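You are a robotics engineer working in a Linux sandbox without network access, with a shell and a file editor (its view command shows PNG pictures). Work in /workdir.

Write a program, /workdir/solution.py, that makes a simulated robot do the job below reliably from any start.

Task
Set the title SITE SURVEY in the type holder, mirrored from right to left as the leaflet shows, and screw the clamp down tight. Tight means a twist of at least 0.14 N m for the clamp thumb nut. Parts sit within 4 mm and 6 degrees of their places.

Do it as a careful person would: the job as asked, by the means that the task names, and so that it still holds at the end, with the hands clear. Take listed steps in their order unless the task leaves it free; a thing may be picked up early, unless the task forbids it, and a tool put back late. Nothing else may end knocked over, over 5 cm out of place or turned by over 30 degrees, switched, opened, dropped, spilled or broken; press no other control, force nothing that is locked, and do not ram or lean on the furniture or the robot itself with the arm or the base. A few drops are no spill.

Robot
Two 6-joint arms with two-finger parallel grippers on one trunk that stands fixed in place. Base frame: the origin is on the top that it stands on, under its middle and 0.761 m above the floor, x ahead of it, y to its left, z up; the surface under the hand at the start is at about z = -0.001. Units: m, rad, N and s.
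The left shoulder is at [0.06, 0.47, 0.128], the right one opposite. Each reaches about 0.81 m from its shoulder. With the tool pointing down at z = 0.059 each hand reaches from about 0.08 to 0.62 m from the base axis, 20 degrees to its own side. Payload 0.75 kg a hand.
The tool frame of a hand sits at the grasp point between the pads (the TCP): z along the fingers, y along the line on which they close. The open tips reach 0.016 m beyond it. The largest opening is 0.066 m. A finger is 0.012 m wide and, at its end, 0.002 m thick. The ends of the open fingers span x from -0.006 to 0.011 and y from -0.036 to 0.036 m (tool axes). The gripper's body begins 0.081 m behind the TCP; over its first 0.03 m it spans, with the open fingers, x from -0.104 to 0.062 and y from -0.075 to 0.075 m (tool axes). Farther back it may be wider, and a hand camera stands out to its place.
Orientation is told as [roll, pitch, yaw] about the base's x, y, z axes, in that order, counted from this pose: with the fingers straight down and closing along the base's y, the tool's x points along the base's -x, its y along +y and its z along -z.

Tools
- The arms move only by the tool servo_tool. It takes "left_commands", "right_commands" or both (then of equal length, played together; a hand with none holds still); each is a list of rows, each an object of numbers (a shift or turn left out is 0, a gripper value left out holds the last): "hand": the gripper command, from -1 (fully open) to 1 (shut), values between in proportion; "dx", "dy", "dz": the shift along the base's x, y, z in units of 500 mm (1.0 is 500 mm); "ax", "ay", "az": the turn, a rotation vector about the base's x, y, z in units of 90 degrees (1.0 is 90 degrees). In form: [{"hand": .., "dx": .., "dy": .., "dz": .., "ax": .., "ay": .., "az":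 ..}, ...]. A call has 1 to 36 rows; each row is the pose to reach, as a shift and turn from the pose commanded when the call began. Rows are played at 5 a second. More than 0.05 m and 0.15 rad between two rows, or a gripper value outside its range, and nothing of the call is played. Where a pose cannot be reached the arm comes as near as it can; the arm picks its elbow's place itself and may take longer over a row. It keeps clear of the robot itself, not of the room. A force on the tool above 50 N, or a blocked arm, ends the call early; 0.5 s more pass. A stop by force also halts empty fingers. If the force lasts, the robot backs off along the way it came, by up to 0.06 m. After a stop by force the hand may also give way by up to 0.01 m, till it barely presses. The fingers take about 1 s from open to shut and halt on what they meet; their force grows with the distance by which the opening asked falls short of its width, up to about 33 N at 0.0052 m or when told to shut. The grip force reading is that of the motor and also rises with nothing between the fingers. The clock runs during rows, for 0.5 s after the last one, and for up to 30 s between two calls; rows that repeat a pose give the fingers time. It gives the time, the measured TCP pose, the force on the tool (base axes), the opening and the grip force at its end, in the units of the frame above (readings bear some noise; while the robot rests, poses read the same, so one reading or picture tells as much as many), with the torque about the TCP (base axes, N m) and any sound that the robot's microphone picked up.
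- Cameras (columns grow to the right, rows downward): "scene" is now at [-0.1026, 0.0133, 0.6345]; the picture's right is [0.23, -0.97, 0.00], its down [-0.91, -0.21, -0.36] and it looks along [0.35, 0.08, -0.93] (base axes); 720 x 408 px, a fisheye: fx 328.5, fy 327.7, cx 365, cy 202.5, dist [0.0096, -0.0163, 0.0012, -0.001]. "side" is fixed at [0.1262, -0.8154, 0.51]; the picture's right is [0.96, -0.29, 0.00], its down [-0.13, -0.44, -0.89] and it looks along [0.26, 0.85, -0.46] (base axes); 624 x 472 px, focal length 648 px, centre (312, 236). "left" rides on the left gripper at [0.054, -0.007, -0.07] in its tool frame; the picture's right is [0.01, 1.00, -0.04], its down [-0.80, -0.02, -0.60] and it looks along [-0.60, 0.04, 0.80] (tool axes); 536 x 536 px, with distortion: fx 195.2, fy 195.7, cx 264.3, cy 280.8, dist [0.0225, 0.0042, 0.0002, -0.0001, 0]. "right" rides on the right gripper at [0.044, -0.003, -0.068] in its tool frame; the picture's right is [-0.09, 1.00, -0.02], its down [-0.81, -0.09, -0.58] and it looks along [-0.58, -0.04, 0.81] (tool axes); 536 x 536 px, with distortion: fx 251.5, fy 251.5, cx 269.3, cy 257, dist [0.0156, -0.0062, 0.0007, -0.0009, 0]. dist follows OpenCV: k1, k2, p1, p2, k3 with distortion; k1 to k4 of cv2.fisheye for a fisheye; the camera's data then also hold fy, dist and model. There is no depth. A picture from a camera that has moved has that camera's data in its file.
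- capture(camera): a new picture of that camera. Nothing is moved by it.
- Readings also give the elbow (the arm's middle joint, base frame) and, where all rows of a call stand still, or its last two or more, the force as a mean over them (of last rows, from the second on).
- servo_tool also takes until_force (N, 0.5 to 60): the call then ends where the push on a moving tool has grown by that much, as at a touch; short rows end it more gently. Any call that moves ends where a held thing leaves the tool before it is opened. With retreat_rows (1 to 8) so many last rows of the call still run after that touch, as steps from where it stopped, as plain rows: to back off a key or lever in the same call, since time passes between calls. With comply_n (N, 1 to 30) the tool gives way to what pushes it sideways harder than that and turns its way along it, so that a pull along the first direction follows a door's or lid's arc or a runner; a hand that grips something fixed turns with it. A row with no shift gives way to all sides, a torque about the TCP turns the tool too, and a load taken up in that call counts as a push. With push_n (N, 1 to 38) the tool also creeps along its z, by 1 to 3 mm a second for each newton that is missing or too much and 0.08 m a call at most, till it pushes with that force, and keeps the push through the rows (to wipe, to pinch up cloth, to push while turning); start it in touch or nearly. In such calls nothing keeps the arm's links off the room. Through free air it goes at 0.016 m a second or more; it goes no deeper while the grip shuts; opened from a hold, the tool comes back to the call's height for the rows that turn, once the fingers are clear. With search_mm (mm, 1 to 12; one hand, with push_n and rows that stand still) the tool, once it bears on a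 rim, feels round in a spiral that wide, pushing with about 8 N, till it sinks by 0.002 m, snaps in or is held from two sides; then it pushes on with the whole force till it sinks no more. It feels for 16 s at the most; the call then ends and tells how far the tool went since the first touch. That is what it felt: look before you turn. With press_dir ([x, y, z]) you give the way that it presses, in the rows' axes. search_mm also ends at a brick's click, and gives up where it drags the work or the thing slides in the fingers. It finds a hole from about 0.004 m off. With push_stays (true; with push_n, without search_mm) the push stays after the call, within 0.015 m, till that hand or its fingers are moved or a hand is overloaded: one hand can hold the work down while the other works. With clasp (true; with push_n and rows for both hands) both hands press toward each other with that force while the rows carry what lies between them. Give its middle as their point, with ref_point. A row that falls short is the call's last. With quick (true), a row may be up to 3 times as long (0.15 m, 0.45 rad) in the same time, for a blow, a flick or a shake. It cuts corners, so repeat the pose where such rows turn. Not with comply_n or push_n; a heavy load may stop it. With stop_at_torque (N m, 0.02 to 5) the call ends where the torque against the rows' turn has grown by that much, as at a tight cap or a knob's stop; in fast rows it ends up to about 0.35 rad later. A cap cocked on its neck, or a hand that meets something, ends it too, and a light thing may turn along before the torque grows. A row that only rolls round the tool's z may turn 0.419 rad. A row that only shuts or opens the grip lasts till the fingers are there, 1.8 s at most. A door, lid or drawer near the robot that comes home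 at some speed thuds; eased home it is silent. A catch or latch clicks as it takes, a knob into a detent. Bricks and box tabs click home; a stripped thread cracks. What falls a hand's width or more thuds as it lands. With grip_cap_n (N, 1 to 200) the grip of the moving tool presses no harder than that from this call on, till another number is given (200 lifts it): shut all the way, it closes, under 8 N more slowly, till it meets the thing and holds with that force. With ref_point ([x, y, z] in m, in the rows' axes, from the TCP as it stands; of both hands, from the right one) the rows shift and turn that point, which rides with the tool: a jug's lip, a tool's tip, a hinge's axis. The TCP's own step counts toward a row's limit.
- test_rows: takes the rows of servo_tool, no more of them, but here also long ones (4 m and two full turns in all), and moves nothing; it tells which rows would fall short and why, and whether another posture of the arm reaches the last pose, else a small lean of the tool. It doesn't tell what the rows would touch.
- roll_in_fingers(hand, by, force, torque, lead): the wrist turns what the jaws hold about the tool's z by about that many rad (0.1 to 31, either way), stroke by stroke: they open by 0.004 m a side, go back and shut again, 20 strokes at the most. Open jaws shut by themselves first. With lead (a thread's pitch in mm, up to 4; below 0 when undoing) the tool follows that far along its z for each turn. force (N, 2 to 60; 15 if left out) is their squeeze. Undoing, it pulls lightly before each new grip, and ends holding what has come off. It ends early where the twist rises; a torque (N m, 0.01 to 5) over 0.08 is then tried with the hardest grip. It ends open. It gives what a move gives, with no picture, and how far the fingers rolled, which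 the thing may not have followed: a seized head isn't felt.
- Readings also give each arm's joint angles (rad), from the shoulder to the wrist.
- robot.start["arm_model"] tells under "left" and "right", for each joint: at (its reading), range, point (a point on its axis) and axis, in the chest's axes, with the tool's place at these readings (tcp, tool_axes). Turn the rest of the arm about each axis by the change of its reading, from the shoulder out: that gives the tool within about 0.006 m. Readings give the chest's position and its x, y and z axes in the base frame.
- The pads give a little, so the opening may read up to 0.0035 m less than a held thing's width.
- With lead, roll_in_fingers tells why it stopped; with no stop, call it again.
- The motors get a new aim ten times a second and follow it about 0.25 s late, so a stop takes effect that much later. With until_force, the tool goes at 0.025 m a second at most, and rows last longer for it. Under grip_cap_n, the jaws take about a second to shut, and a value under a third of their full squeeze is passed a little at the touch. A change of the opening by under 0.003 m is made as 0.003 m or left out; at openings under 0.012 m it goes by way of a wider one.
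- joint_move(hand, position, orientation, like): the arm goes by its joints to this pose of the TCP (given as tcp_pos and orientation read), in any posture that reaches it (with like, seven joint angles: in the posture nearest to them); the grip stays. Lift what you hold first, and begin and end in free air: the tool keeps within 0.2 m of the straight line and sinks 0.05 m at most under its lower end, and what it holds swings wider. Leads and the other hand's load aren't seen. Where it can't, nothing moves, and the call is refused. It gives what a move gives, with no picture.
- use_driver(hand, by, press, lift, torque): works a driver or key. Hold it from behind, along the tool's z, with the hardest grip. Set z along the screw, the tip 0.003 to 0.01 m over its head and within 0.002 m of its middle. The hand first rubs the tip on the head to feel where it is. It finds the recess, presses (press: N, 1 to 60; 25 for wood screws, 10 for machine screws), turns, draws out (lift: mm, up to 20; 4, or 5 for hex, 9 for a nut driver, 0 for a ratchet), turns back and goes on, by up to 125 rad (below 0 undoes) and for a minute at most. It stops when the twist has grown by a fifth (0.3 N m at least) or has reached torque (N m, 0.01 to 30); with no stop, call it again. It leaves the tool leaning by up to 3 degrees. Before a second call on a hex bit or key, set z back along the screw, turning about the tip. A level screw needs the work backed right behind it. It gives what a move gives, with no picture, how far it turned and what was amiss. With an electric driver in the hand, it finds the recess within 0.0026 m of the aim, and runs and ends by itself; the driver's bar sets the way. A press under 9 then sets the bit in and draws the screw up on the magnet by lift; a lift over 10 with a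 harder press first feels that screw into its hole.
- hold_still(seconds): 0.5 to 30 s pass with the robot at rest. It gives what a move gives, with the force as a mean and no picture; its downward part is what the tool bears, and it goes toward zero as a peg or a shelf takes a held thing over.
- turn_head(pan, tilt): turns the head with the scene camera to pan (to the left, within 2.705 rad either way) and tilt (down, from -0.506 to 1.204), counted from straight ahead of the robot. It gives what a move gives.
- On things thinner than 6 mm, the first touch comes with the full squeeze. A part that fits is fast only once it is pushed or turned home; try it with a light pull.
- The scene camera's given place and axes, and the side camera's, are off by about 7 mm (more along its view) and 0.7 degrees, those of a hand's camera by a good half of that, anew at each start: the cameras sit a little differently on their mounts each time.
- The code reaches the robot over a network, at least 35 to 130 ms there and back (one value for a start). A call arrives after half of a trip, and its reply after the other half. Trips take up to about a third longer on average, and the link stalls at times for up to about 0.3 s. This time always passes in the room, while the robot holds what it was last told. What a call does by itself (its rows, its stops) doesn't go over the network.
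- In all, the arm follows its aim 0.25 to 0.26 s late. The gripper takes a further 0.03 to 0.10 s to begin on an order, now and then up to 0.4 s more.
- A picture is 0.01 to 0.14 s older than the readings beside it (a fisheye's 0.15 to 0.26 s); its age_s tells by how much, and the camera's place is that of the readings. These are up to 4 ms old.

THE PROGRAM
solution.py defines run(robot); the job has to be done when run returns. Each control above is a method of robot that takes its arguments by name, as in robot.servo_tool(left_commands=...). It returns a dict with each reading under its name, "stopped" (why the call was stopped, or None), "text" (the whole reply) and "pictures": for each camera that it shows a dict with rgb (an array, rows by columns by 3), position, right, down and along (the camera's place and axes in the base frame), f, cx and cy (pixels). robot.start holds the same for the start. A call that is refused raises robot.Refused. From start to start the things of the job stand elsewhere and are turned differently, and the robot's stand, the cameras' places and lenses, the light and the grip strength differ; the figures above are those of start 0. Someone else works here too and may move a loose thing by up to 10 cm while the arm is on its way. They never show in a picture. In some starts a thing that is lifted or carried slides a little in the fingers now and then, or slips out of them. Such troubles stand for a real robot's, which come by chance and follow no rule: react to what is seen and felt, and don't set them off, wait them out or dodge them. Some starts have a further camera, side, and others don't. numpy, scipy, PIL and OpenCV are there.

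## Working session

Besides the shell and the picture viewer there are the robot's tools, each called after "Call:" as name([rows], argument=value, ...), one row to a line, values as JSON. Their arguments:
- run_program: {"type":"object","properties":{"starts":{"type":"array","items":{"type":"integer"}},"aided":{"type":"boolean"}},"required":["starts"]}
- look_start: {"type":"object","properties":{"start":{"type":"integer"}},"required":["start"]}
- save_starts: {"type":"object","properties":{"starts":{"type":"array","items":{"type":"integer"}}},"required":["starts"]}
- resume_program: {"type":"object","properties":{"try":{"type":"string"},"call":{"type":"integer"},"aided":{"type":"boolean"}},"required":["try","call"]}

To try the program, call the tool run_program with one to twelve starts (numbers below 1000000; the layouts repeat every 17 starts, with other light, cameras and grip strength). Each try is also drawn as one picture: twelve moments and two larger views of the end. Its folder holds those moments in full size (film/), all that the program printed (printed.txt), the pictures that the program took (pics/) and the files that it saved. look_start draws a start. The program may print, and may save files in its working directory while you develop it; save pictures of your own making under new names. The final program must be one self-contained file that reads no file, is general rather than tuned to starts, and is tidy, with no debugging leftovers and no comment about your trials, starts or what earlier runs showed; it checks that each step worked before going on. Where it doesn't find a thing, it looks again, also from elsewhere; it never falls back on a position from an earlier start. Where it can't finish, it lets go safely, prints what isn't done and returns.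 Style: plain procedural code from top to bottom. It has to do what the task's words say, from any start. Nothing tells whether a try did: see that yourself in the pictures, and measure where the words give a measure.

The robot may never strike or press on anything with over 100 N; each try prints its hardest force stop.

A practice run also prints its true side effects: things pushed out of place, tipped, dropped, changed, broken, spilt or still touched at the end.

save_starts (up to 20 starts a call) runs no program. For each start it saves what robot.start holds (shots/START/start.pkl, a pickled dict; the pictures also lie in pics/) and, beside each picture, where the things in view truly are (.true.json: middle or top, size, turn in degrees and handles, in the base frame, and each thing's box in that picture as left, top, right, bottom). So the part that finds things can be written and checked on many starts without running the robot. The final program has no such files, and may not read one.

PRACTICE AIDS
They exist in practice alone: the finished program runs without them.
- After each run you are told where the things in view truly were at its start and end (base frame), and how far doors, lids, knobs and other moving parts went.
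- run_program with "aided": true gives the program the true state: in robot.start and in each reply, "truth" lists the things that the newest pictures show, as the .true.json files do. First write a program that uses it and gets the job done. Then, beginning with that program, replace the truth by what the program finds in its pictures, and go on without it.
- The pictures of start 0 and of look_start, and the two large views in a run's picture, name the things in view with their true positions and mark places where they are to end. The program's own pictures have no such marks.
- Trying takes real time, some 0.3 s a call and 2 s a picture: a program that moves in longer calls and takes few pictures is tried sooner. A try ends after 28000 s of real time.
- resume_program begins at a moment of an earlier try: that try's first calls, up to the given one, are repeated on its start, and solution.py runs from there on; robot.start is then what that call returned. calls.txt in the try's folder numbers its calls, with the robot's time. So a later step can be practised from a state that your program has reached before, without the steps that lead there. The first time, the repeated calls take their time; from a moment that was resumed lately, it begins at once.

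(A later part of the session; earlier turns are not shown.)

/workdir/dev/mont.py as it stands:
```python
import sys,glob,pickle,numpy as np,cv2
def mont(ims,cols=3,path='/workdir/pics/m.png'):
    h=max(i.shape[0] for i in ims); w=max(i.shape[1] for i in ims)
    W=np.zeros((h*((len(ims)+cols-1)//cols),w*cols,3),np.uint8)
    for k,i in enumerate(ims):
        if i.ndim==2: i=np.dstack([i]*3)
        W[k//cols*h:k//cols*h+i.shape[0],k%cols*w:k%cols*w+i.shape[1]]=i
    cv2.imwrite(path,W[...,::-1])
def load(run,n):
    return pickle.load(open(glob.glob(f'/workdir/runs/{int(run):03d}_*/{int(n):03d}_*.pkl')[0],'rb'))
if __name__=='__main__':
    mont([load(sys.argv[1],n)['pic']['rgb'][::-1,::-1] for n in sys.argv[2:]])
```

```bash
cd /workdir && cat src/e_find.py src/f_plan.py
```

```text
# ---------------------------------------------------------------- finding the parts

def ground_at(place):
    on_mat = MAT_X[0] < place[0] < MAT_X[1] and MAT_Y[0] < place[1] < MAT_Y[1]
    return 0.0 if on_mat else -MAT_THICKNESS


def standing(kind, place, yaw=0.0):
    """The frame of a part that stands upright at this place."""
    return pose([place[0], place[1], ground_at(place) + SIZES[kind][2] / 2], turn(yaw * EZ))


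def sight_quality(view, points):
    """Best where the camera looks straight down, and nil where it doesn't see the point."""
    return sample(view['free'], project(view, points)) * np.maximum(unit(view['camera'][:3, 3] - points)[..., 2], 0) ** 6


def best_views(views, place, count):
    around = place + lattice([12, 12, 0], 12)
    qualities = [sight_quality(view, around).min() for view in views]
    return [views[i] for i in np.argsort(qualities)[::-1][:count] if qualities[i] > 0.05]


def spots(views):
    """Places where something small stands out from its surroundings."""
    points = np.stack(np.meshgrid(np.arange(-270, 200, 2), np.arange(-420, 420, 2), [12], indexing='ij'), -1)[:, :, 0]
    total, weights = 0, 0.02
    for view in views:
        top = sample(blur(view['rgb'], 0.8), project(view, points))
        background = cv2.medianBlur(top.astype(np.uint8), 33)
        change = np.log(top + 30) - np.log(background + 30.0)
        contrast = np.hypot(1.6 * change.mean(2), 2 * (change[..., 2] - change[..., 0]))
        weight = cv2.erode(sight_quality(view, points), np.ones((5, 5)))
        total, weights = total + weight * np.clip((contrast - 0.15) / 0.35, 0, 1), weights + weight
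    bumps = blur(total / weights, 2.5)
    peaks = (bumps == cv2.dilate(bumps, np.ones((11, 11)))) & (bumps > 0.25)
    return [np.r_[place[:2], ground_at(place) + 12] for place in points[peaks]]


FACE_HALF = 13


@functools.cache
def face_patterns():
    """The letters' faces at every turn and the nut's top, a pixel to the millimetre, with their masks."""
    x, y = np.mgrid[-FACE_HALF:FACE_HALF + 1, -FACE_HALF:FACE_HALF + 1].reshape(2, -1)
    labels, shades, masks = [(NUT, 0.0)], [np.tanh(np.hypot(x, y) - BORE)], [np.hypot(x, y) < SIZES[NUT][0] / 2 - 1.5]
    for kind in GLYPHS:
        for yaw in np.radians(np.arange(0, 360, 10)):
            up, left = x * np.cos(yaw) + y * np.sin(yaw), y * np.cos(yaw) - x * np.sin(yaw)
            labels.append((kind, yaw))
            shades.append(-np.tanh(glyph_distance(kind, up, left)))
            masks.append((np.abs(up) < BODY / 2 - 1.2) & (np.abs(left) < WIDTHS[kind] / 2 - 0.9))
    masks = np.array(masks, np.float32)
    shades = masks * (shades - (shades * masks).sum(1, keepdims=True) / masks.sum(1, keepdims=True))
    return labels, unit(shades).astype(np.float32).T, masks.T


def read_face(view, place, reach=10):
    """Which letter or nut stands upright near this place: its kind, its frame, and the likeness."""
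    labels, shades, masks = face_patterns()
    shifts = lattice([reach + FACE_HALF] * 2 + [0], 1).reshape(2 * (reach + FACE_HALF) + 1, -1, 3)
    middle = np.r_[place[:2], ground_at(place) + TYPE_HEIGHT]
    top = sample(view['rgb'][..., 0], project(view, middle + shifts))
    windows = np.lib.stride_tricks.sliding_window_view(top - top.mean(), (2 * FACE_HALF + 1,) * 2).reshape(-1, len(masks))
    areas = masks.sum(0)
    likeness = windows @ shades / np.sqrt(windows ** 2 @ masks - (windows @ masks) ** 2 / areas + 25 * areas)
    evidence = -np.sqrt(areas) * np.log(1 - np.maximum(likeness, 0) ** 2)
    where, which = np.unravel_index(evidence.argmax(), evidence.shape)
    kind, yaw = labels[which]
    pixel = project(view, middle + lattice([reach, reach, 0], 1)[where])
    return kind, standing(kind, on_level(view, pixel, ground_at(place) + SIZES[kind][2])[0], yaw), likeness[where, which]


def seek_spacer(views, place):
    frames = frames_around(standing(SPACER, place), lattice([7.5, 7.5, 0], 1.5), np.radians(np.arange(0, 180, 10)))
    return search(views, edges_of(SPACER), frames)


def seek_holder(views):
    frames = frames_around(np.eye(4), lattice([4, 4, 0], 1), np.radians(np.arange(-2, 2.1, 1)))
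    return search(views, edges_of(HOLDER), frames)


def seek_bar(views, holder):
    """The bar is the longest dark thing on the mat beside the holder."""
    height = 14.0
    points = np.stack(np.meshgrid(np.arange(-230, 170, 2), np.arange(-300, 300, 2), [height], indexing='ij'), -1)[:, :, 0]
    total, weights = 0, 0.02
    for view in views:
        blue = blue_mask(view['rgb'])
        dark = ~blue & (view['rgb'][..., 2] < np.median(view['rgb'][..., 2][blue]))
        weight = sight_quality(view, points)
        total, weights = total + weight * sample(dark.astype(np.float32), project(view, points)), weights + weight
    local = apply(inverse(holder), points)
    dark = total / weights * ((np.abs(local[..., 0]) > 45) | (np.abs(local[..., 1]) > 110))
    x, y = np.mgrid[-90:91:2, -90:91:2]
    matches, yaws = [], np.radians(np.arange(-90, 90, 5))
    for yaw in yaws:
        beyond = np.max(np.abs(np.dstack([x, y]) @ turn(yaw * EZ)[:2, :2]) - SIZES[BAR][:2] / 2, 2)
        matches.append(cv2.filter2D(dark, -1, 1.5 * (beyond < 0) - 0.5 * (beyond < 10), borderType=cv2.BORDER_CONSTANT))
    which, row, column = np.unravel_index(np.argmax(matches), np.shape(matches))
    rough = pose(points[row, column] - SIZES[BAR][2] / 2 * EZ, turn(yaws[which] * EZ))
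    frames = frames_around(rough, lattice([6, 6, 0], 1.5), np.radians(np.arange(-6, 6.1, 1.5)))
    views = best_views(views, rough[:3, 3], 4)
    either_way = [search(views, edges_of(BAR), frames @ way) for way in (np.eye(4), HALF_TURN)]
    return max(either_way, key=lambda found: found[1])


def distance_to(frame, size, points):
    """How far points lie outside a box; negative inside it."""
    beyond = np.abs(apply(inverse(frame), points)) - np.asarray(size) / 2
    return np.linalg.norm(np.maximum(beyond, 0), axis=-1) + np.minimum(beyond.max(-1), 0)


def take_stock(job, views):
    """Lists the loose parts that stand upright, and the spots where something else lies."""
    parts, strays = [], []
    for place in spots(views):
        near = best_views(views, place, 3)
        if not near or any(distance_to(done['frame'], SIZES[done['kind']], place + 8 * EZ) < 3 for done in job['set']):
            continue
        kind, frame, likeness = max((read_face(view, place) for view in near[:2]), key=lambda found: found[2])
        frame, share = fit(near, edges_of(kind), frame)
        if likeness < 0.84 or share < (0.62 if kind in TITLE or kind == NUT or likeness < 0.92 else 0.4):
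            strays.append(place)
        elif all(np.linalg.norm(frame[:2, 3] - other['frame'][:2, 3]) > 7 for other in parts + job['set']):
            parts.append({'kind': kind, 'frame': frame})
    known = [(part['frame'], SIZES[part['kind']] + 12) for part in parts] + [(job['bar'], SIZES[BAR] + 12)]
    known += [(job['holder'] @ pose(middle), np.add(size, [16, 16, 40])) for middle, size in HOLDER_BOXES]
    strays = [place for place in strays if all(distance_to(*box, place) > 0 for box in known)]
    if all(done['kind'] != SPACER for done in job['set']):
        fits = [seek_spacer(best_views(views, place, 3), place) for place in strays]
        frame, share = max(fits + [(None, 0.66)], key=lambda found: found[1])
        DEBUG('spacer', sorted(round(float(f[1]), 2) for f in fits)[-3:])
        if frame is not None:
            parts.append({'kind': SPACER, 'frame': frame})
            strays = [place for place in strays if distance_to(frame, SIZES[SPACER] + 12, place) > 0]
    job['parts'], job['strays'] = parts, strays
    DEBUG('stock', [(p['kind'], p['frame'][:2, 3].round().tolist()) for p in parts], [s[:2].tolist() for s in strays])


# ---------------------------------------------------------------- choosing grips

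TRAVEL_HEIGHT = 58.0
SURROUNDINGS = [(pose([0, 0, -50]), (np.ptp(MAT_X), np.ptp(MAT_Y), 100)), (pose([0, 0, -50 - MAT_THICKNESS]), (2000, 2000, 100)),
                (pose([225, 0, 0], turn(0.4 * EY)), (40, 500, 540))]


def hand_hull(gap):
    """Points on the outside of the fingers, their rail, the camera and the bracket opposite it."""
    points = [(x, gap / 2 + y, TIP_Z - back) for back in (0, 3, 6, 10, 15, 22, 30, 40, 50, 60)
              for x in np.linspace(TIP_X[0] - 0.36 * back, TIP_X[1] + 0.3 * back, 3 + back // 8)
              for y in (0.085 * back, 0.5 + 0.5 * back)]
    points += [(x, y, -73) for x in (-25, 22) for y in range(0, 76, 15)]
    points += [(x, y, z) for x, z in ((52, -71), (63, -84)) for y in (0, 12)]
    points += [(x, y, z) for x, z in ((-114, -125), (-104, -103), (-85, -110), (-65, -118)) for y in (0, 14, 28)]
    return np.vstack([points, np.multiply(points, [1, -1, 1])])


def obstacles(job, part):
    """Boxes round all that the hand must stay off while it handles this part."""
    boxes = SURROUNDINGS + [(job['holder'] @ pose(middle), size) for middle, size in HOLDER_BOXES]
    boxes += [(other['frame'], SIZES[other['kind']]) for other in job['parts'] if other is not part]
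    if part['kind'] != BAR:
        boxes += [(job['bar'], SIZES[BAR])]
    return boxes


def clearance(arm, tool, opening, boxes):
    hull = apply(tool, hand_hull(opening * arm['cal'][SCALE]) / arm['cal'][SCALE])
    return min(distance_to(frame, size, hull).min() for frame, size in boxes)


def raised(arm, tool, height=TRAVEL_HEIGHT):
    """The tool pose, lifted till the fingertips are at this height."""
    return shifted(tool, max(height - apply(tool, TIP_Z / arm['cal'][SCALE] * EZ)[2], 0) * EZ)


def lean_of(tool):
    return np.pi - tilt_of(tool)


def strain(arm, tool):
    """How awkward it is to work at this pose; infinite where the arm can't."""
    if lean_of(tool) > 0.88:
        return np.inf
    margin = min(joint_margin(arm, tool), joint_margin(arm, shifted(tool, 25 * EZ)))
    return np.inf if margin < 0.03 else lean_of(tool) + 0.6 * max(0.35 - margin, 0)


def grip_on(arm, closing, approach, point, across=np.mean(TIP_X)):
    """The tool's pose in a part's frame when the fingertips meet at this point of the part."""
    axes = np.array([np.cross(closing, approach), closing, approach]).T
    return pose(point, axes) @ pose(np.array([-across, 0, -TIP_Z]) / arm['cal'][SCALE])


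def best_move(job, part, options):
    """The easiest of the options (arm, grip, goal, extra cost) for which the hand has room; or None."""
    boxes, ranked = obstacles(job, part), []
    for arm, grip, goal, extra in options:
        cost = extra + strain(arm, part['frame'] @ grip)
        if cost < np.inf:
            ranked.append((cost + strain(arm, goal @ grip), arm, grip, goal))
    for cost, arm, grip, goal in sorted(ranked, key=lambda option: option[0]):
        width = SIZES[part['kind']] @ np.abs(grip[:3, 1]) if part['kind'] != NUT else SIZES[NUT][0]
        if cost < np.inf and clearance(arm, goal @ grip, width + 7, boxes) > 1.5:
            for opening in width + np.array([16, 11, 7]):
                if clearance(arm, part['frame'] @ grip, opening, boxes) > 1.5:
                    DEBUG('move', repr(part['kind']), arm['name'], 'cost', cost, 'lean', np.degrees([lean_of(part['frame'] @ grip), lean_of(goal @ grip)]), 'opening', opening, 'to', goal[:3, 3])
                    return {'arm': arm, 'grip': grip, 'goal': goal, 'width': width, 'opening': opening}
    return None


def setting_options(job, part, slot):
    """Grips across a piece's body that clear the holder's wall and the piece set before it."""
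    _, width, height = SIZES[part['kind']]
    for goal in [slot, slot @ HALF_TURN] if part['kind'] in 'SI ' else [slot]:
        aside = max(6.8 - width / 2, 0) * goal[1, :3]
        for arm, closing, lean in itertools.product(job['arms'], (EX, -EX), np.radians(np.arange(-16, 17, 4))):
            point = aside + (WALL_TOP - FLOOR + 3 - height / 2 + 5 * abs(lean)) * EZ
            grip = grip_on(arm, closing, turn(lean * EX) @ -EZ, point)
            yield arm, grip, goal, 0.1 * (goal @ grip)[1, 0]


def shifting_options(job, part, goals):
    """Any grips that bring a part to one of the goals."""
    for closing, lean in itertools.product((EX, -EX, EY, -EY), np.radians(np.arange(-180, 180, 5))):
        approach = turn(lean * closing) @ -EZ
        if abs(part['frame'][2, :3] @ closing) < 0.5 and part['frame'][2, :3] @ approach < -0.64:
            for arm, goal in itertools.product(job['arms'], goals):
                slants = np.arccos(np.clip([-part['frame'][2, :3] @ approach, -goal[2, :3] @ approach], -1, 1))
                if slants.max() < 0.88 and slants.sum() < np.arccos(min(goal[2, :3] @ part['frame'][2, :3], 1)) + 0.5:
                    point = 4 * EZ if part['kind'] == NUT else -2 * approach
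                    yield arm, grip_on(arm, closing, approach, point), goal, 0.2 * abs(closing[1]) + slants @ slants


def free_spots(job, part, room):
    """Places on the mat with room around them, those that both arms reach most easily first."""
    boxes = obstacles(job, part)[2:]
    places = lattice([140, 300, 0], 10)
    space = np.min([distance_to(frame, size, places + 10 * EZ) for frame, size in boxes], 0)
    shoulders = [base_to_mat(pose(shoulder_of(arm)), arm['cal'])[:2, 3] for arm in job['arms']]
    farther = np.max([np.linalg.norm(places[:, :2] - shoulder, axis=1) for shoulder in shoulders], 0)
    cost = np.maximum(farther * job['arms'][0]['cal'][SCALE], 540) - 2 * np.minimum(space, room + 15)
    chosen = []
    for index in np.argsort(cost):
        if space[index] > room and all(np.linalg.norm(places[index] - other) > 45 for other in chosen):
            chosen.append(places[index])
    return chosen
```

```bash
cd /workdir && cat src/g_handle.py src/h_clamp.py src/debug.py src/x_t1.py src/x_t2.py
```

```text
# ---------------------------------------------------------------- handling

GRIP_FORCE = 20


def travel(arm, tool, gap=None, height=TRAVEL_HEIGHT):
    """Lifts the hand and brings it over a pose, once the other arm is out of the way."""
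    park(arm['other'])
    arm['busy'] = True
    now = tool_pose(arm)
    way = [raised(arm, now, height)] * int(raised(arm, now, height)[2, 3] > now[2, 3] + 5)
    go(arm, *way, raised(arm, tool, height), gap=gap)


def park(arm):
    if arm['busy']:
        go(arm, raised(arm, tool_pose(arm), 90), tool_pose(arm, arm['parked']), speed=45)
        arm['busy'] = False


def survey_views(arm):
    views = []
    for x, y in ((-40, 280), (70, 280), (60, 100), (-40, 90), (-140, 100), (-140, 270)):
        travel(arm, pose([x, y * arm['side'], 150], TOOL_DOWN), FULL_GAP)
        views.append(look(arm))
    return views


def calibrate(arm):
    views = survey_views(arm)
    anchor_grid(arm, views)
    if not sum(find_fingertips(arm, view, 12) for view in views[:4]):
        raise Failure('the %s camera does not show its fingertips' % arm['name'])
    for view in views:
        prepare(view, view['camera'] @ inverse(mount_of(arm, arm['cal'])))
    DEBUG('cal', arm['cal'][:5], np.degrees(arm['cal'][5:14]), arm['cal'][14:17])
    return views


def relocate(arm, part, reach):
    """Looks at a part from close by and corrects its frame."""
    view = look(arm)
    frames = frames_around(part['frame'], lattice([reach, reach, 0], 1), [-0.08, 0, 0.08])
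    frame, share = search([view], edges_of(part['kind']), frames, LEVEL, 2)
    DEBUG('relocate', repr(part['kind']), share, DEBUG_offset(part['frame'], frame))
    if share < 0.55:
        raise Mishap('the part is no longer where it was seen')
    part['frame'] = frame
    return view


def in_fingers(tool, shift, pitch):
    """How a held part may move: it slides between the pads and pivots about the line they close on."""
    axes = tool[:3, :3].T
    return np.block([[axes * [[shift], [0.5], [shift]], 0 * axes], [0 * axes, axes * [[0.02], [pitch], [0.02]]]])


def pick_up(part, move, force=GRIP_FORCE):
    arm, scale = move['arm'], move['arm']['cal'][SCALE]
    travel(arm, part['frame'] @ move['grip'], move['opening'] * scale)
    relocate(arm, part, 4)
    go(arm, shifted(part['frame'] @ move['grip'], 1.5 * EZ), speed=20)
    relocate(arm, part, 2)
    settle(arm, part['frame'] @ move['grip'], (0.9, 0.9, 0.8))
    play(arm, [arm['aim']], gap=0, grip_cap_n=force)
    DEBUG('gripped', arm['gap'] / scale, move['width'], arm['reply'][arm['name'] + '_grasp_force'])
    if not -4.5 < arm['gap'] / scale - move['width'] < 1.5:
        raise Mishap('the fingers did not close on the part as expected')
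    view = look(arm)
    frames = frames_around(part['frame'], lattice([2, 2, 0], 1))
    frame, share = search([view], edges_of(part['kind']), frames, FREELY * [1, 1, 0.03, 0.03, 0.03, 1], 2)
    arm['held'] = {'kind': part['kind'], 'seat': inverse(view['tool']) @ frame, 'gap': arm['gap']}
    DEBUG('seat', share, DEBUG_offset(inverse(move['grip']), arm['held']['seat']), 'moved', DEBUG_offset(part['frame'], frame))


def check_hold(arm):
    """Looks how the part sits in the fingers now. Gives the view."""
    held, view = arm['held'], look(arm)
    if arm['gap'] < held['gap'] - 5:
        raise Mishap('the part slipped out of the fingers')
    frame, share = fit([view], edges_of(held['kind']), view['tool'] @ held['seat'], in_fingers(view['tool'], 1, 0.05))
    DEBUG('hold', share, DEBUG_offset(held['seat'], inverse(view['tool']) @ frame), 'at', DEBUG_offset(np.eye(4), frame), 'gap', arm['gap'])
    held['seat'] = inverse(view['tool']) @ frame
    return view


def carrying(arm, frame):
    """The tool pose that brings the held part to this frame."""
    return frame @ inverse(arm['held']['seat'])


def held_frame(arm):
    return tool_pose(arm) @ arm['held']['seat']


def let_go(arm, opening):
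    play(arm, [arm['aim']], gap=opening * arm['cal'][SCALE])
    arm['held'] = None
    go(arm, raised(arm, tool_pose(arm)), speed=15)


def put_down(part, move):
    arm, goal = move['arm'], move['goal']
    travel(arm, carrying(arm, goal))
    go(arm, carrying(arm, shifted(goal, 8 * EZ)), speed=20)
    check_hold(arm)
    go(arm, carrying(arm, shifted(goal, -1 * EZ)), speed=4, free=False)
    for _ in range(3):
        DEBUG('down', DEBUG_offset(goal, held_frame(arm)))
        if held_frame(arm)[2, 3] > goal[2, 3] + 0.6:
            nudge(arm, carrying(arm, shifted(goal, -1 * EZ)), free=False)
    part['frame'] = pose(np.r_[held_frame(arm)[:2, 3], goal[2, 3]], goal[:3, :3])
    let_go(arm, move['width'] + 12)
    relocate(arm, part, 4)


def next_slot(job, kind):
    """Where the next piece belongs: against the wall and the piece before it."""
    edge = -CHANNEL_END
    if job['set']:
        last = job['set'][-1]
        edge = apply(inverse(job['holder']), last['frame'][:3, 3])[1] + SIZES[last['kind']][1] / 2
    return job['holder'] @ pose([WALL_X, edge, FLOOR] + SIZES[kind] * [-0.5, 0.5, 0.5])


def insert(job, part, move):
    arm, slot = move['arm'], move['goal']

    def beside(x, y, z):
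        return carrying(arm, shifted(slot, [x, y, z]))

    last = len(job['set']) == len(TITLE) - 1
    side = (CHANNEL_END - apply(inverse(job['holder']), slot[:3, 3])[1] - SIZES[part['kind']][1] / 2) / 2 if last else 3.5
    travel(arm, beside(-2.5, side + 1, 30))
    check_hold(arm)
    if last:
        go(arm, beside(-2.5, 3.5, 13), speed=10)
    else:
        settle(arm, beside(-2.5, side, 28), (1.5, 1.5, 3))
    go(arm, beside(-2.5, side, 13), speed=10)
    check_hold(arm)
    settle(arm, beside(-2.5, side, 13), (1, 0.6 if last else 1.2, 2))
    for step in ((-2.5, side, 5.5), (2, side, 5.5), (2, side, -1.5), (1, -2.5, -0.5)):
        go(arm, beside(*step), speed=3, free=False)
        DEBUG('step', step, DEBUG_offset(slot, held_frame(arm)), arm['reply'][arm['name'] + '_contact_force'])
    check_hold(arm)
    play(arm, [aim_for(arm, arm['q'], np.zeros(6))])
    DEBUG('relaxed', DEBUG_offset(slot, held_frame(arm)))
    let_go(arm, move['width'] + 7)
    view = look(arm)
    frame, share = search([view], edges_of(part['kind']), frames_around(slot, lattice([2, 3, 0], 1)), FREELY * [1, 1, 0.1, 0.1, 0.1, 1], 2)
    DEBUG('SET', repr(part['kind']), share, DEBUG_offset(slot, frame), 'holder', DEBUG_offset(job['holder'], fit([view], edges_of(HOLDER), job['holder'])[0]))
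    part['frame'] = fit([view], edges_of(part['kind']), pose(np.r_[frame[:2, 3], slot[2, 3]], slot[:3, :3]))[0]
    job['parts'] = [other for other in job['parts'] if other is not part]
    job['set'].append(part)


def set_piece(job, kind):
    slot = next_slot(job, kind)
    parts = [part for part in job['parts'] if part['kind'] == kind]
    for _ in range(3):
        for part in parts:
            move = best_move(job, part, setting_options(job, part, slot))
            if move:
                pick_up(part, move)
                return insert(job, part, move)
        part = parts[0]
        for spot in free_spots(job, part, 30):
            goals = [standing(kind, spot, yaw) for yaw in np.radians([0, 90, 180, 270])]
            goals = [goal for goal in goals if best_move(job, dict(part, frame=goal), setting_options(job, part, slot))]
            move = best_move(job, part, shifting_options(job, part, goals))
            if move:
                pick_up(part, move)
                put_down(part, move)
                break


def start_job(robot):
    arms = [new_arm(robot, name) for name in ('left', 'right')]
    for arm, other in zip(arms, arms[::-1]):
        joint_move(arm, arm['parked'])
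        arm.update(other=other, busy=False, held=None)
    origin, yaw, scale = find_mat(robot)
    views = []
    for arm in arms:
        arm['cal'][ORIGIN], arm['cal'][YAW], arm['cal'][SCALE] = origin, yaw, scale
        views += calibrate(arm)
    job = {'arms': arms, 'set': []}
    job['holder'], share = seek_holder(best_views(views, np.zeros(3), 4))
    job['bar'], share = seek_bar(views, job['holder'])
    take_stock(job, views)
    return job


# ---------------------------------------------------------------- the clamp

def bar_seat(job):
    return job['holder'] @ pose([STUD_X - BORE_X, 0, FLOOR + SIZES[BAR][2] / 2])


def lay_bar(job):
    part, goal = {'kind': BAR, 'frame': job['bar']}, bar_seat(job)
    options = [(arm, grip_on(arm, closing, -EZ, 0.5 * EZ), goal, 0) for arm in job['arms'] for closing in (EX, -EX)]
    move = best_move(job, part, options)
    arm = move['arm']
    pick_up(part, move, 200)
    entry = STUD_TOP - FLOOR
    travel(arm, carrying(arm, goal), height=52)
    check_hold(arm)
    go(arm, carrying(arm, shifted(goal, (entry + 8) * EZ)), speed=10)
    check_hold(arm)
    settle(arm, carrying(arm, shifted(goal, (entry + 5) * EZ)), (0.6, 0.6, 2))
    check_hold(arm)
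    for z in (1.5, -1.5, -4, -4):
        nudge(arm, carrying(arm, shifted(goal, (entry + z) * EZ)), free=False)
        DEBUG('bar', z, DEBUG_offset(shifted(goal, entry * EZ), held_frame(arm)), arm['reply'][arm['name'] + '_contact_force'])
    check_hold(arm)
    let_go(arm, move['width'] + 3)
    view = look(arm)
    frame, share = fit([view], edges_of(BAR), goal, FREELY)
    DEBUG('BAR', share, DEBUG_offset(goal, frame))
    job['bar'] = goal


def screw_nut(job, side):
    goal = job['holder'] @ pose([STUD_X, side * STUD_Y, STUD_TOP + SIZES[NUT][2] / 2])
    for _ in range(3):
        nuts = [part for part in job['parts'] if part['kind'] == NUT]
        part = max(nuts, key=lambda nut: side * nut['frame'][1, 3])
        options = [(arm, grip_on(arm, turn(a * EZ) @ EX, -EZ, 3 * EZ, 0), goal @ pose(axes=turn((b - a) * EZ)), 0.01 * a)
                   for arm in job['arms'] for a in np.radians(np.arange(0, 360, 45)) for b in (np.pi / 2,)]
        move = best_move(job, part, options)
        if move:
            break
        for spot in free_spots(job, part, 30):
            move = best_move(job, part, shifting_options(job, part, [standing(NUT, spot)]))
            if move:
                pick_up(part, move)
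                put_down(part, move)
                break
    arm = move['arm']
    goal = move['goal']
    pick_up(part, move)
    travel(arm, carrying(arm, goal))
    check_hold(arm)
    go(arm, carrying(arm, shifted(goal, 3 * EZ)), speed=10)
    check_hold(arm)
    settle(arm, carrying(arm, shifted(goal, 2 * EZ)), (0.5, 0.5, 1.2))
    for z in (-2, -4, -6, -8):
        nudge(arm, carrying(arm, shifted(goal, z * EZ)), free=False)
        DEBUG('nut', z, DEBUG_offset(goal, held_frame(arm)), arm['reply'][arm['name'] + '_contact_force'])
        if held_frame(arm)[2, 3] > goal[2, 3] + z + 3.5:
            break
    check_hold(arm)
    DEBUG_checkpoint(job)
    job['parts'] = [other for other in job['parts'] if other is not part]
    run_down(job, arm, held_frame(arm), goal)


def roll_to(arm, angle):
    play(arm, [np.r_[arm['aim'][:5], angle]])
    return float(np.dot(arm['reply'][arm['name'] + '_torque'], EZ))


def run_down(job, arm, nut, goal):
    nut = pose(np.r_[goal[:2, 3], nut[2, 3]])
    for k in range(14):
        twist = roll_to(arm, 2.7)
        DEBUG('stroke', twist, 1000 * (arm['aim'][5] - arm['q'][5]), tool_pose(arm)[:3, 3] - nut[:3, 3], arm['gap'])
        play(arm, [arm['aim']], gap=(SIZES[NUT][0] + 5) * arm['cal'][SCALE])
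        DEBUG(' open', arm['reply'][arm['name'] + '_torque'][2], 1000 * (arm['aim'][5] - arm['q'][5]), arm['gap'])
        twist = roll_to(arm, -2.7)
        view = look(arm)
        nut, share = search([view], edges_of(NUT), frames_around(nut, lattice([0, 0, 3], 1)), FREELY[2:3], 1)
        DEBUG(' back', twist, 1000 * (arm['aim'][5] - arm['q'][5]), 'nut', nut[2, 3], share, tool_pose(arm)[:3, 3] - nut[:3, 3], [(t['centre'][2], t['yaw']) for t in DBG['truth'] if 'nut' in t['name'] and t['centre'][2] > 0.025])
        way = tool_pose(arm)[:3, 1]
        settle(arm, pose(nut[:3, 3]) @ grip_on(arm, unit(way * [1, 1, 0]), -EZ, 3.5 * EZ, 0), (0.8, 0.8, 1.0))
        play(arm, [aim_for(arm, arm['q'], np.zeros(6))], gap=0, grip_cap_n=12)


import pickle, time
np.set_printoptions(precision=2, suppress=True, linewidth=200)
DBG = {'n': 0, 'log': [], 't': 0}
DBG_FILE = open('log.txt', 'w')
def DEBUG(*a):
    print('[%d %.0f]' % (DBG['n'], DBG['t']), *[round(float(x), 3) if isinstance(x, (float, np.floating)) else x for x in a], file=DBG_FILE, flush=True)
def DEBUG_note(arm, reply):
    DBG['t'] = reply['time']
    DBG['log'].append(dict(name=arm['name'], aim=arm.get('aim'), q=arm['q'], gap=arm['gap'], t=reply['time'], f=reply[arm['name'] + '_contact_force'], tq=reply[arm['name'] + '_torque'], gf=reply[arm['name'] + '_grasp_force'], ja=np.delete(reply[arm['name'] + '_joint angles'], 2), el=reply[arm['name'] + '_elbow'], p=reply[arm['name'] + '_tcp_pos'], o=reply[arm['name'] + '_orientation'], ch=reply['chest position']))
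    extra = [l for l in reply['text'].split('\n') if not l.startswith(('time', 'left_', 'right_', 'chest', 'head')) and 'joints allow' not in l]
    if reply['stopped'] or extra: DEBUG('REPLY', reply['stopped'], extra)
def DEBUG_picture(arm, picture, view):
    DBG['n'] += 1
    view['n'] = DBG['n']; view['stated'] = stated_camera(picture)
def DEBUG_view(arm, view):
    v = {k: x for k, x in view.items() if not (isinstance(x, np.ndarray) and x.size > 10000)}
    v['jpg'] = cv2.imencode('.png', view['rgb'].astype(np.uint8))[1].tobytes() if 0 else None
    v['sum'] = int(view['rgb'].astype(np.uint8).sum())
    v['arm'] = {k: x for k, x in arm.items() if k not in ('robot', 'reply', 'other') and not (isinstance(x, np.ndarray) and x.size > 10000)}
    DBG.setdefault('views', []).append(pickle.loads(pickle.dumps(v)))
def DEBUG_end():
    pickle.dump(DBG, open('dbg.pkl', 'wb'))
def DEBUG_settle(k, error):
    DBG.setdefault('settle', []).append((k, error))
def DEBUG_offset(a, b):
    o = offset(a, b)
    return np.r_[o[:3], np.degrees(o[3:])].round(1)
class DEBUG_Spy:
    def __init__(self, robot): self.robot = robot; DBG.setdefault('calls', 0)
    def __getattr__(self, k):
        f = getattr(self.robot, k)
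        if k in ('start', 'Refused'): return f
        def g(**kw):
            DBG['calls'] += 1
            r = f(**kw)
            if k == 'capture':
                DBG['truth'] = r.get('truth', []); DBG.setdefault('truths', {})[DBG['n'] + 1] = DBG['truth']
            return r
        return g
def DEBUG_checkpoint(job):
    robots = [arm.pop('robot') for arm in job['arms']]
    DBG.setdefault('checkpoints', {})[DBG['calls']] = pickle.dumps(job)
    for arm, robot in zip(job['arms'], robots): arm['robot'] = robot
    DEBUG('checkpoint', DBG['calls'])
def DEBUG_resume(robot):
    import base64
    job = pickle.loads(base64.b64decode(DEBUG_STATE))
    for arm in job['arms']: arm['robot'] = robot
    return job
def run(robot):
    try:
        job = start_job(robot)
        for kind in TITLE[:5]:
            set_piece(job, kind)
    finally:
        DEBUG_end()
def run(robot):
    try:
        job = start_job(DEBUG_Spy(robot))
        lay_bar(job)
        screw_nut(job, 1)
    finally:
        DEBUG_end()
```

```bash
cd /workdir && ls runs | tail -5 && ls runs/014_start0 runs/014_start0/film && W=260 ./lg 14 0 | tail -40 && tail -12 runs/014_start0/calls.txt | cut -c1-300
```

```text
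010_start0
011_start0
012_start0
013_start0
014_start0
runs/014_start0:
calls.txt
dbg.pkl
film
film.png
log.txt
pics
printed.txt
solution.py

runs/014_start0/film:
00_0s.png
01_6s.png
02_12s.png
03_24s.png
04_41s.png
05_47s.png
06_60s.png
07_66s.png
08_81s.png
09_91s.png
10_97s.png
11_104s.png
[12 34] spacer [0.58, 0.8, 0.84]
[12 34] stock [('E', [-153.0, 84.0]), ('V', [-137.0, 236.0]), ('S', [-133.0, -201.0]), ('nut', [-97.0, 268.0]), ('U', [-66.0, -21.0]), ('L', [-45.0, -275.0]), ('Y', [-27.0, 220.0]), ('S', [-15.0, -309.0]), ('I', [-11.0, 139.0]), ('E', [53.0, -169.0]), ('nut', 
[12 34] move 'bar' left cost 0.0 lean [0 0.] opening 46.1 to [-15.82 -0.09 13.4]
[13 45] relocate 'bar' 0.886 [-0.1 -0.1 0 0 0 -0.1]
[14 47] relocate 'bar' 0.889 [0 0.1 0 0 0 0.]
[14 49] gripped 29.151 30.1 32.8
[15 49] seat 0.9 [1.4 0.1 0 0 0.5 -0.1] moved [-0.2 0 0.1 0 0 -0.]
[16 55] hold 0.796 [0.2 -0.1 -0.2 0 -0.1 0.1] at [-16.5 -0.8 49.4 0.2 0.1 0.1] gap 28.8
[17 56] hold 0.814 [0.1 0 -0.1 0 0 0.] at [-15.8 -1.3 42 0 0 0.1] gap 28.8
[18 60] hold 0.826 [0.2 0 0 0 -0.1 0.] at [-16 -0.2 39.1 0.3 0 -0.1] gap 28.8
[18 61] bar 1.5 [-0.4 0.6 -1.9 0.1 -0.2 -0.] [5.8, -7.8, 0.9]
[18 62] bar -1.5 [0.5 -0.6 -1.8 -0.2 -0.3 -0.] [2.4, -3.8, -0.3]
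[18 63] bar -4 [-0.3 0.7 -6.3 0.2 0.1 0.] [-6.0, 8.9, -1.1]
[18 64] bar -4 [0.2 -0.2 -6.1 0 0 -0.] [3.9, -5.7, -3.0]
[19 64] hold 0.861 [-0.3 0 0 -0.1 0.1 -0.] at [-15.9 -0.2 27 -0.1 0.2 -0.] gap 28.8
[20 66] BAR 0.634 [-0.1 0.1 0.7 -0.2 0.2 -0.1]
[20 66] move 'nut' left cost 0.0 lean [0 0.] opening 38.0 to [-18.79 51.92 39.]
[21 72] relocate 'nut' 0.931 [0 -0.1 0 0 0 3.8]
[22 74] relocate 'nut' 0.915 [0 0 0 0 0 4.8]
[22 76] gripped 20.78 22.0 17.5
[23 76] seat 0.916 [0.7 -0.1 0.2 0.4 0.9 0.5] moved [0.5 0 0 0 0 -0.1]
[24 81] hold 0.92 [0 0.1 0 0.1 -0.1 0.] at [-16.6 52.8 53.7 -0.2 0 90.2] gap 20.5
[25 82] hold 0.98 [0 0 0 0 0.1 0.] at [-17.5 52.3 40.7 0.1 0.3 90.] gap 20.5
[25 87] nut -2 [-0.4 0.4 -1.9 -0.2 0.3 -0.1] [4.0, -4.2, 0.9]
[25 87] nut -4 [0.4 -0.3 -2.3 -0.3 0.2 -0.] [-0.9, -0.1, 3.6]
[25 88] nut -6 [0.5 -0.1 -5 -0.2 0.2 -0.] [-4.9, 7.2, 3.4]
[25 89] nut -8 [0.6 -0.1 -5 -0.2 0.2 -0.] [1.9, -2.5, 10.1]
[26 89] hold 0.95 [0 0 0 0 -0.2 0.] at [-18.7 51.7 34.4 -0.2 0.2 89.9] gap 20.3
[26 89] checkpoint 77
[26 91] stroke -0.11 7.433 [0.2 -0.62 17.05] 19.8
[26 92] open -0.05 -0.143 26.7
[27 96] back 0.11 -13.464 nut 34.142 0.803 [0.4 -0.33 14.3] [(0.039, 130.0)]
[27 104] REPLY stopped in row 13 (left hand): the held thing left the tool; the commanded pose is now the measured one ['stopped in row 13 (left hand): the held thing left the tool; the commanded pose is now the measured one']
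75 88.1 s servo_tool
76 88.9 s servo_tool
77 88.9 s capture
78 91.1 s servo_tool
79 92.4 s servo_tool
80 95.8 s servo_tool
81 95.8 s capture
82 96.8 s servo_tool
83 97.5 s servo_tool
84 98.3 s servo_tool
85 99.6 s servo_tool
86 103.6 s servo_tool
```

```bash
cd /workdir && cat dev/dbg.py dev/crop.py dev/data.py dev/t16.py; cat start0/pics/000_scene.true.json 2>/dev/null | head -50; ls shots | head -30
```

```text
import sys,glob,pickle,numpy as np,cv2,time
from mont import mont
src=''.join(open(f).read() for f in sorted(glob.glob('/workdir/src/[a-m]_*.py')))+open('/workdir/src/debug.py').read()
open('/tmp/lib_all.py','w').write(src)
exec(compile(src,'/tmp/lib_all.py','exec'))
class Run:
    def __init__(s,run,start):
        s.dir=glob.glob(f'/workdir/runs/{int(run):03d}_start{start}')[0]
        s.D=pickle.load(open(s.dir+'/dbg.pkl','rb'))
        s.files=[f for f in sorted(glob.glob(s.dir+'/pics/*.png'),key=lambda f:int(f.split('/')[-1].split('_')[0])) if ('left' in f or 'right' in f) and '/000_' not in f]
        s.views={v['n']:v for v in s.D.get('views',[])}
        s.n0=min(s.views) if s.views else 1
    def rgb(s,n): return np.ascontiguousarray(cv2.imread(s.files[n-s.n0])[...,::-1])
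    def view(s,n):
        v=dict(s.views[n]); v['rgb']=s.rgb(n).astype(np.float32); return v
if __name__=='__main__':
    r=Run(sys.argv[1],sys.argv[2]); z=float(sys.argv[3])
    ims=[cv2.resize(r.rgb(int(n)),None,fx=z,fy=z,interpolation=cv2.INTER_AREA) for n in sys.argv[4:]]
    for i,n in zip(ims,sys.argv[4:]): cv2.putText(i,n,(5,20),0,0.6,(255,0,0),2)
    mont(ims,max(1,int(3/z)))
DBG_FILE=sys.stdout
from dbg import *
r=Run(sys.argv[1],sys.argv[2]); ims=[]
for n in sys.argv[3:]:
    im=cv2.resize(r.rgb(int(n))[90:330,148:388],None,fx=1.6,fy=1.6,interpolation=cv2.INTER_CUBIC); cv2.putText(im,n,(5,20),0,0.6,(255,0,0),2); ims.append(im)
mont(ims,4)
from dbg import *
RUNS=[(8,3)]+[(9,s) for s in (0,1,2,4,5,6,7,8,13,77777)]
def things(r,n):
    v=r.views[n]; cal=v['arm']['cal']; out=[]
    if v.get('survey'):
        k=n
        while k in r.views and r.views[k].get('survey') and r.views[k]['arm']['name']==v['arm']['name']: k+=1
        if k not in r.views: return []
        cal=r.views[k]['arm']['cal']
    for t in r.D['truth'][n]:
        if 'centre' not in t or 'yaw' not in t: continue
        P=base_to_mat(pose(1000*np.array(t['centre']),turn(np.radians(t['yaw']+90)*EZ)),cal)
        nm=t['name']
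        kind=nm[6].upper() if nm.startswith('brass') else {'word spacer':'spacer','clamp thumb nut':'nut','type clamp bar':'bar','type holder':'holder'}.get(nm)
        if kind: out.append((kind,P,t.get('tilt',0)))
    return out
def plane(view,frame,half,res):
    a=np.arange(-half,half+1e-6,res)
    X,Y=np.meshgrid(-a,-a,indexing='ij')
    return sample(view['rgb'],project(view,apply(frame,np.stack([X,Y,0*X],-1))))
def tipfit(v):
    arm=v['arm']; tool=v['camera']@inverse(mount_of(arm,arm['cal'])); prepare(v,tool)
    u=dict(v,free=np.ones_like(v['free']))
    T,sh=search([u],finger_edges(v['gap']),frames_around(tool,lattice([12]*3,1.5)),FREELY[:3],1)
    return tool,T,sh
def draw(im,view,edges,frame,z=1,col=(255,0,0)):
    _,px,_,ok=seen_edges(view,edges,frame)
    for u in ((px[ok]+.5)*z).astype(int):
        if 0<=u[1]<im.shape[0] and 0<=u[0]<im.shape[1]: im[u[1],u[0]]=col
def tune(cases,model,p,freedom,its=5,prior=1.0,reach=(1.5,1,1,.6,.6)):
    """cases: list of [views, frame]; model(p, case)->edges ; fits shared params p"""
    p=np.array(p,float); p0=p.copy()
    for it in range(its):
        H=np.eye(len(p))/prior**2; g=(p-p0)/prior**2; sh=[]
        for c in cases:
            E=model(p,c); c[1],s=fit(c[0],E,c[1],freedom,(reach[it],reach[it])); sh.append(s)
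            if s<0.3: continue
            dP=np.stack([(model(p+1e-4*e,c)[:,:3]-E[:,:3])/1e-4@c[1][:3,:3].T for e in np.eye(len(p))],-1)
            A=[];b=[]
            for v in c[0]:
                e,S,cl=edge_errors(v,E,c[1],reach[it])
                if not len(e): continue
                ok=seen_edges(v,E,c[1])[3]; w=np.sqrt(cl)/(1+(e/np.maximum(1.2,.7*reach[it]*np.linalg.norm(S[:,:3],axis=1)))**2)
                A.append(np.c_[np.einsum('ni,nik->nk',S[:,:3],dP[ok]),S@freedom.T]*w[:,None]); b.append(e*w)
            A=np.vstack(A); b=np.concatenate(b); n=len(p); M=A.T@A; r=A.T@b; K=M[:n,n:]@np.linalg.inv(M[n:,n:]+np.eye(len(freedom)))
            H+=M[:n,:n]-K@M[n:,:n]; g=g+r[:n]-K@r[n:]
        p=p-np.linalg.solve(H,g)
    print(p,'n',len(cases),'share',np.percentile(sh,[0,10,50,90]))
    return p
def prepared(r,n):
    v=r.view(n); name=v['arm']['name']
    if not hasattr(r,'tools'): r.tools={}
    if name not in r.tools:
        k=[m for m in r.views if r.views[m]['arm']['name']==name][:3]
        w,T,sh=max([(w,)+tipfit(w)[1:] for w in map(r.view,k)],key=lambda x:x[2]); r.tools[name]=inverse(w['camera'])@T
    prepare(v,v['camera']@r.tools[name]); return v
def all_things(r):
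    out={}
    for n in r.views:
        for t in r.D['truth'][n]:
            if 'centre' in t and 'yaw' in t: out.setdefault((t['name'],tuple(t['centre'])),t)
    from truth import truth
    b=[t for t in truth(int(r.dir.split('start')[-1])) if t['name']=='type job board']+[t for t in out.values() if t['name']=='type job board']
    cal=r.views[max(r.views)]['arm']['cal'].copy(); cal[ORIGIN]=1000*np.array(b[0]['centre']); res=[]
    for t in out.values():
        nm=t['name']; kind=nm[6].upper() if nm.startswith('brass') else {'word spacer':' ','clamp thumb nut':'nut','type clamp bar':'bar'}.get(nm)
        if kind: res.append((kind,base_to_mat(pose(1000*np.array(t['centre']),turn(np.radians(t['yaw']+90)*EZ)),cal),t.get('tilt',0)))
    return res
def job_of(r):
    V=[prepared(r,n) for n in range(1,13)]; arms=[]
    for name in ('left','right'):
        ns=[n for n in r.views if r.views[n]['arm']['name']==name]; arms.append(r.views[ns[-1]]['arm'])
    job={'arms':arms,'set':[]}
    job['holder'],_=seek_holder(best_views(V,np.zeros(3),4)); job['bar'],_=seek_bar(V,job['holder']); take_stock(job,V); job['views']=V
    return job
from data import *
found={}
for run,s in RUNS:
    r=Run(run,s); V=[prepared(r,n) for n in r.views if r.views[n].get('survey')]; TH=all_things(r)
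    t=time.time(); H,sh=seek_holder(best_views(V,np.zeros(3),4)); B,sb=seek_bar(V,H); sp=spots(V)
    tb=[T for k,T,_ in TH if k=='bar'][0]
    print('\n==',s,len(V),'holder',H[:2,3],round(np.degrees(yaw_of(H)),2),round(sh,2),'bar',(B-tb)[:2,3],round(sb,2),len(sp))
    found[run,s]=[(HOLDER,H),(BAR,B)]; used=set(); junk=[]
    for p in sp:
        vs=best_views(V,p,2)
        if not vs: continue
        k,F,l=max([read_face(v,p) for v in vs],key=lambda x:x[2])
        F,sh=fit(vs,edges_of(k),F)
        S,ss=seek_spacer(best_views(V,p,3),p) if l<.8 else (None,0)
        i=int(np.argmin([np.linalg.norm(T[:2,3]-p[:2]) for _,T,_ in TH])); d=np.linalg.norm(TH[i][1][:2,3]-p[:2])
        if d<15:
            used.add(i); print(f'{TH[i][0]}{"" if k==TH[i][0] else "->"+k} d{d:.0f} {l:.2f} {sh:.2f}'+(f' sp{ss:.2f}' if ss else ''),end=' | ')
            if k==TH[i][0] and TH[i][2]<3: found[run,s].append((k,F))
            if TH[i][0]==' ' and ss: found[run,s].append((' ',S))
        else: junk.append((l,sh,ss))
    print('junk max',np.max(junk,0),'missed',[(k,T[:2,3]) for i,(k,T,_) in enumerate(TH) if i not in used and (len(V)>6 or T[1,3]>0)],round(time.time()-t,1))
pickle.dump(found,open('found.pkl','wb'))
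0
1
10
1000
11
12
13
14
15
16
17
18
19
2
20
3
4
5
5003
6
7
77777
8
9
```

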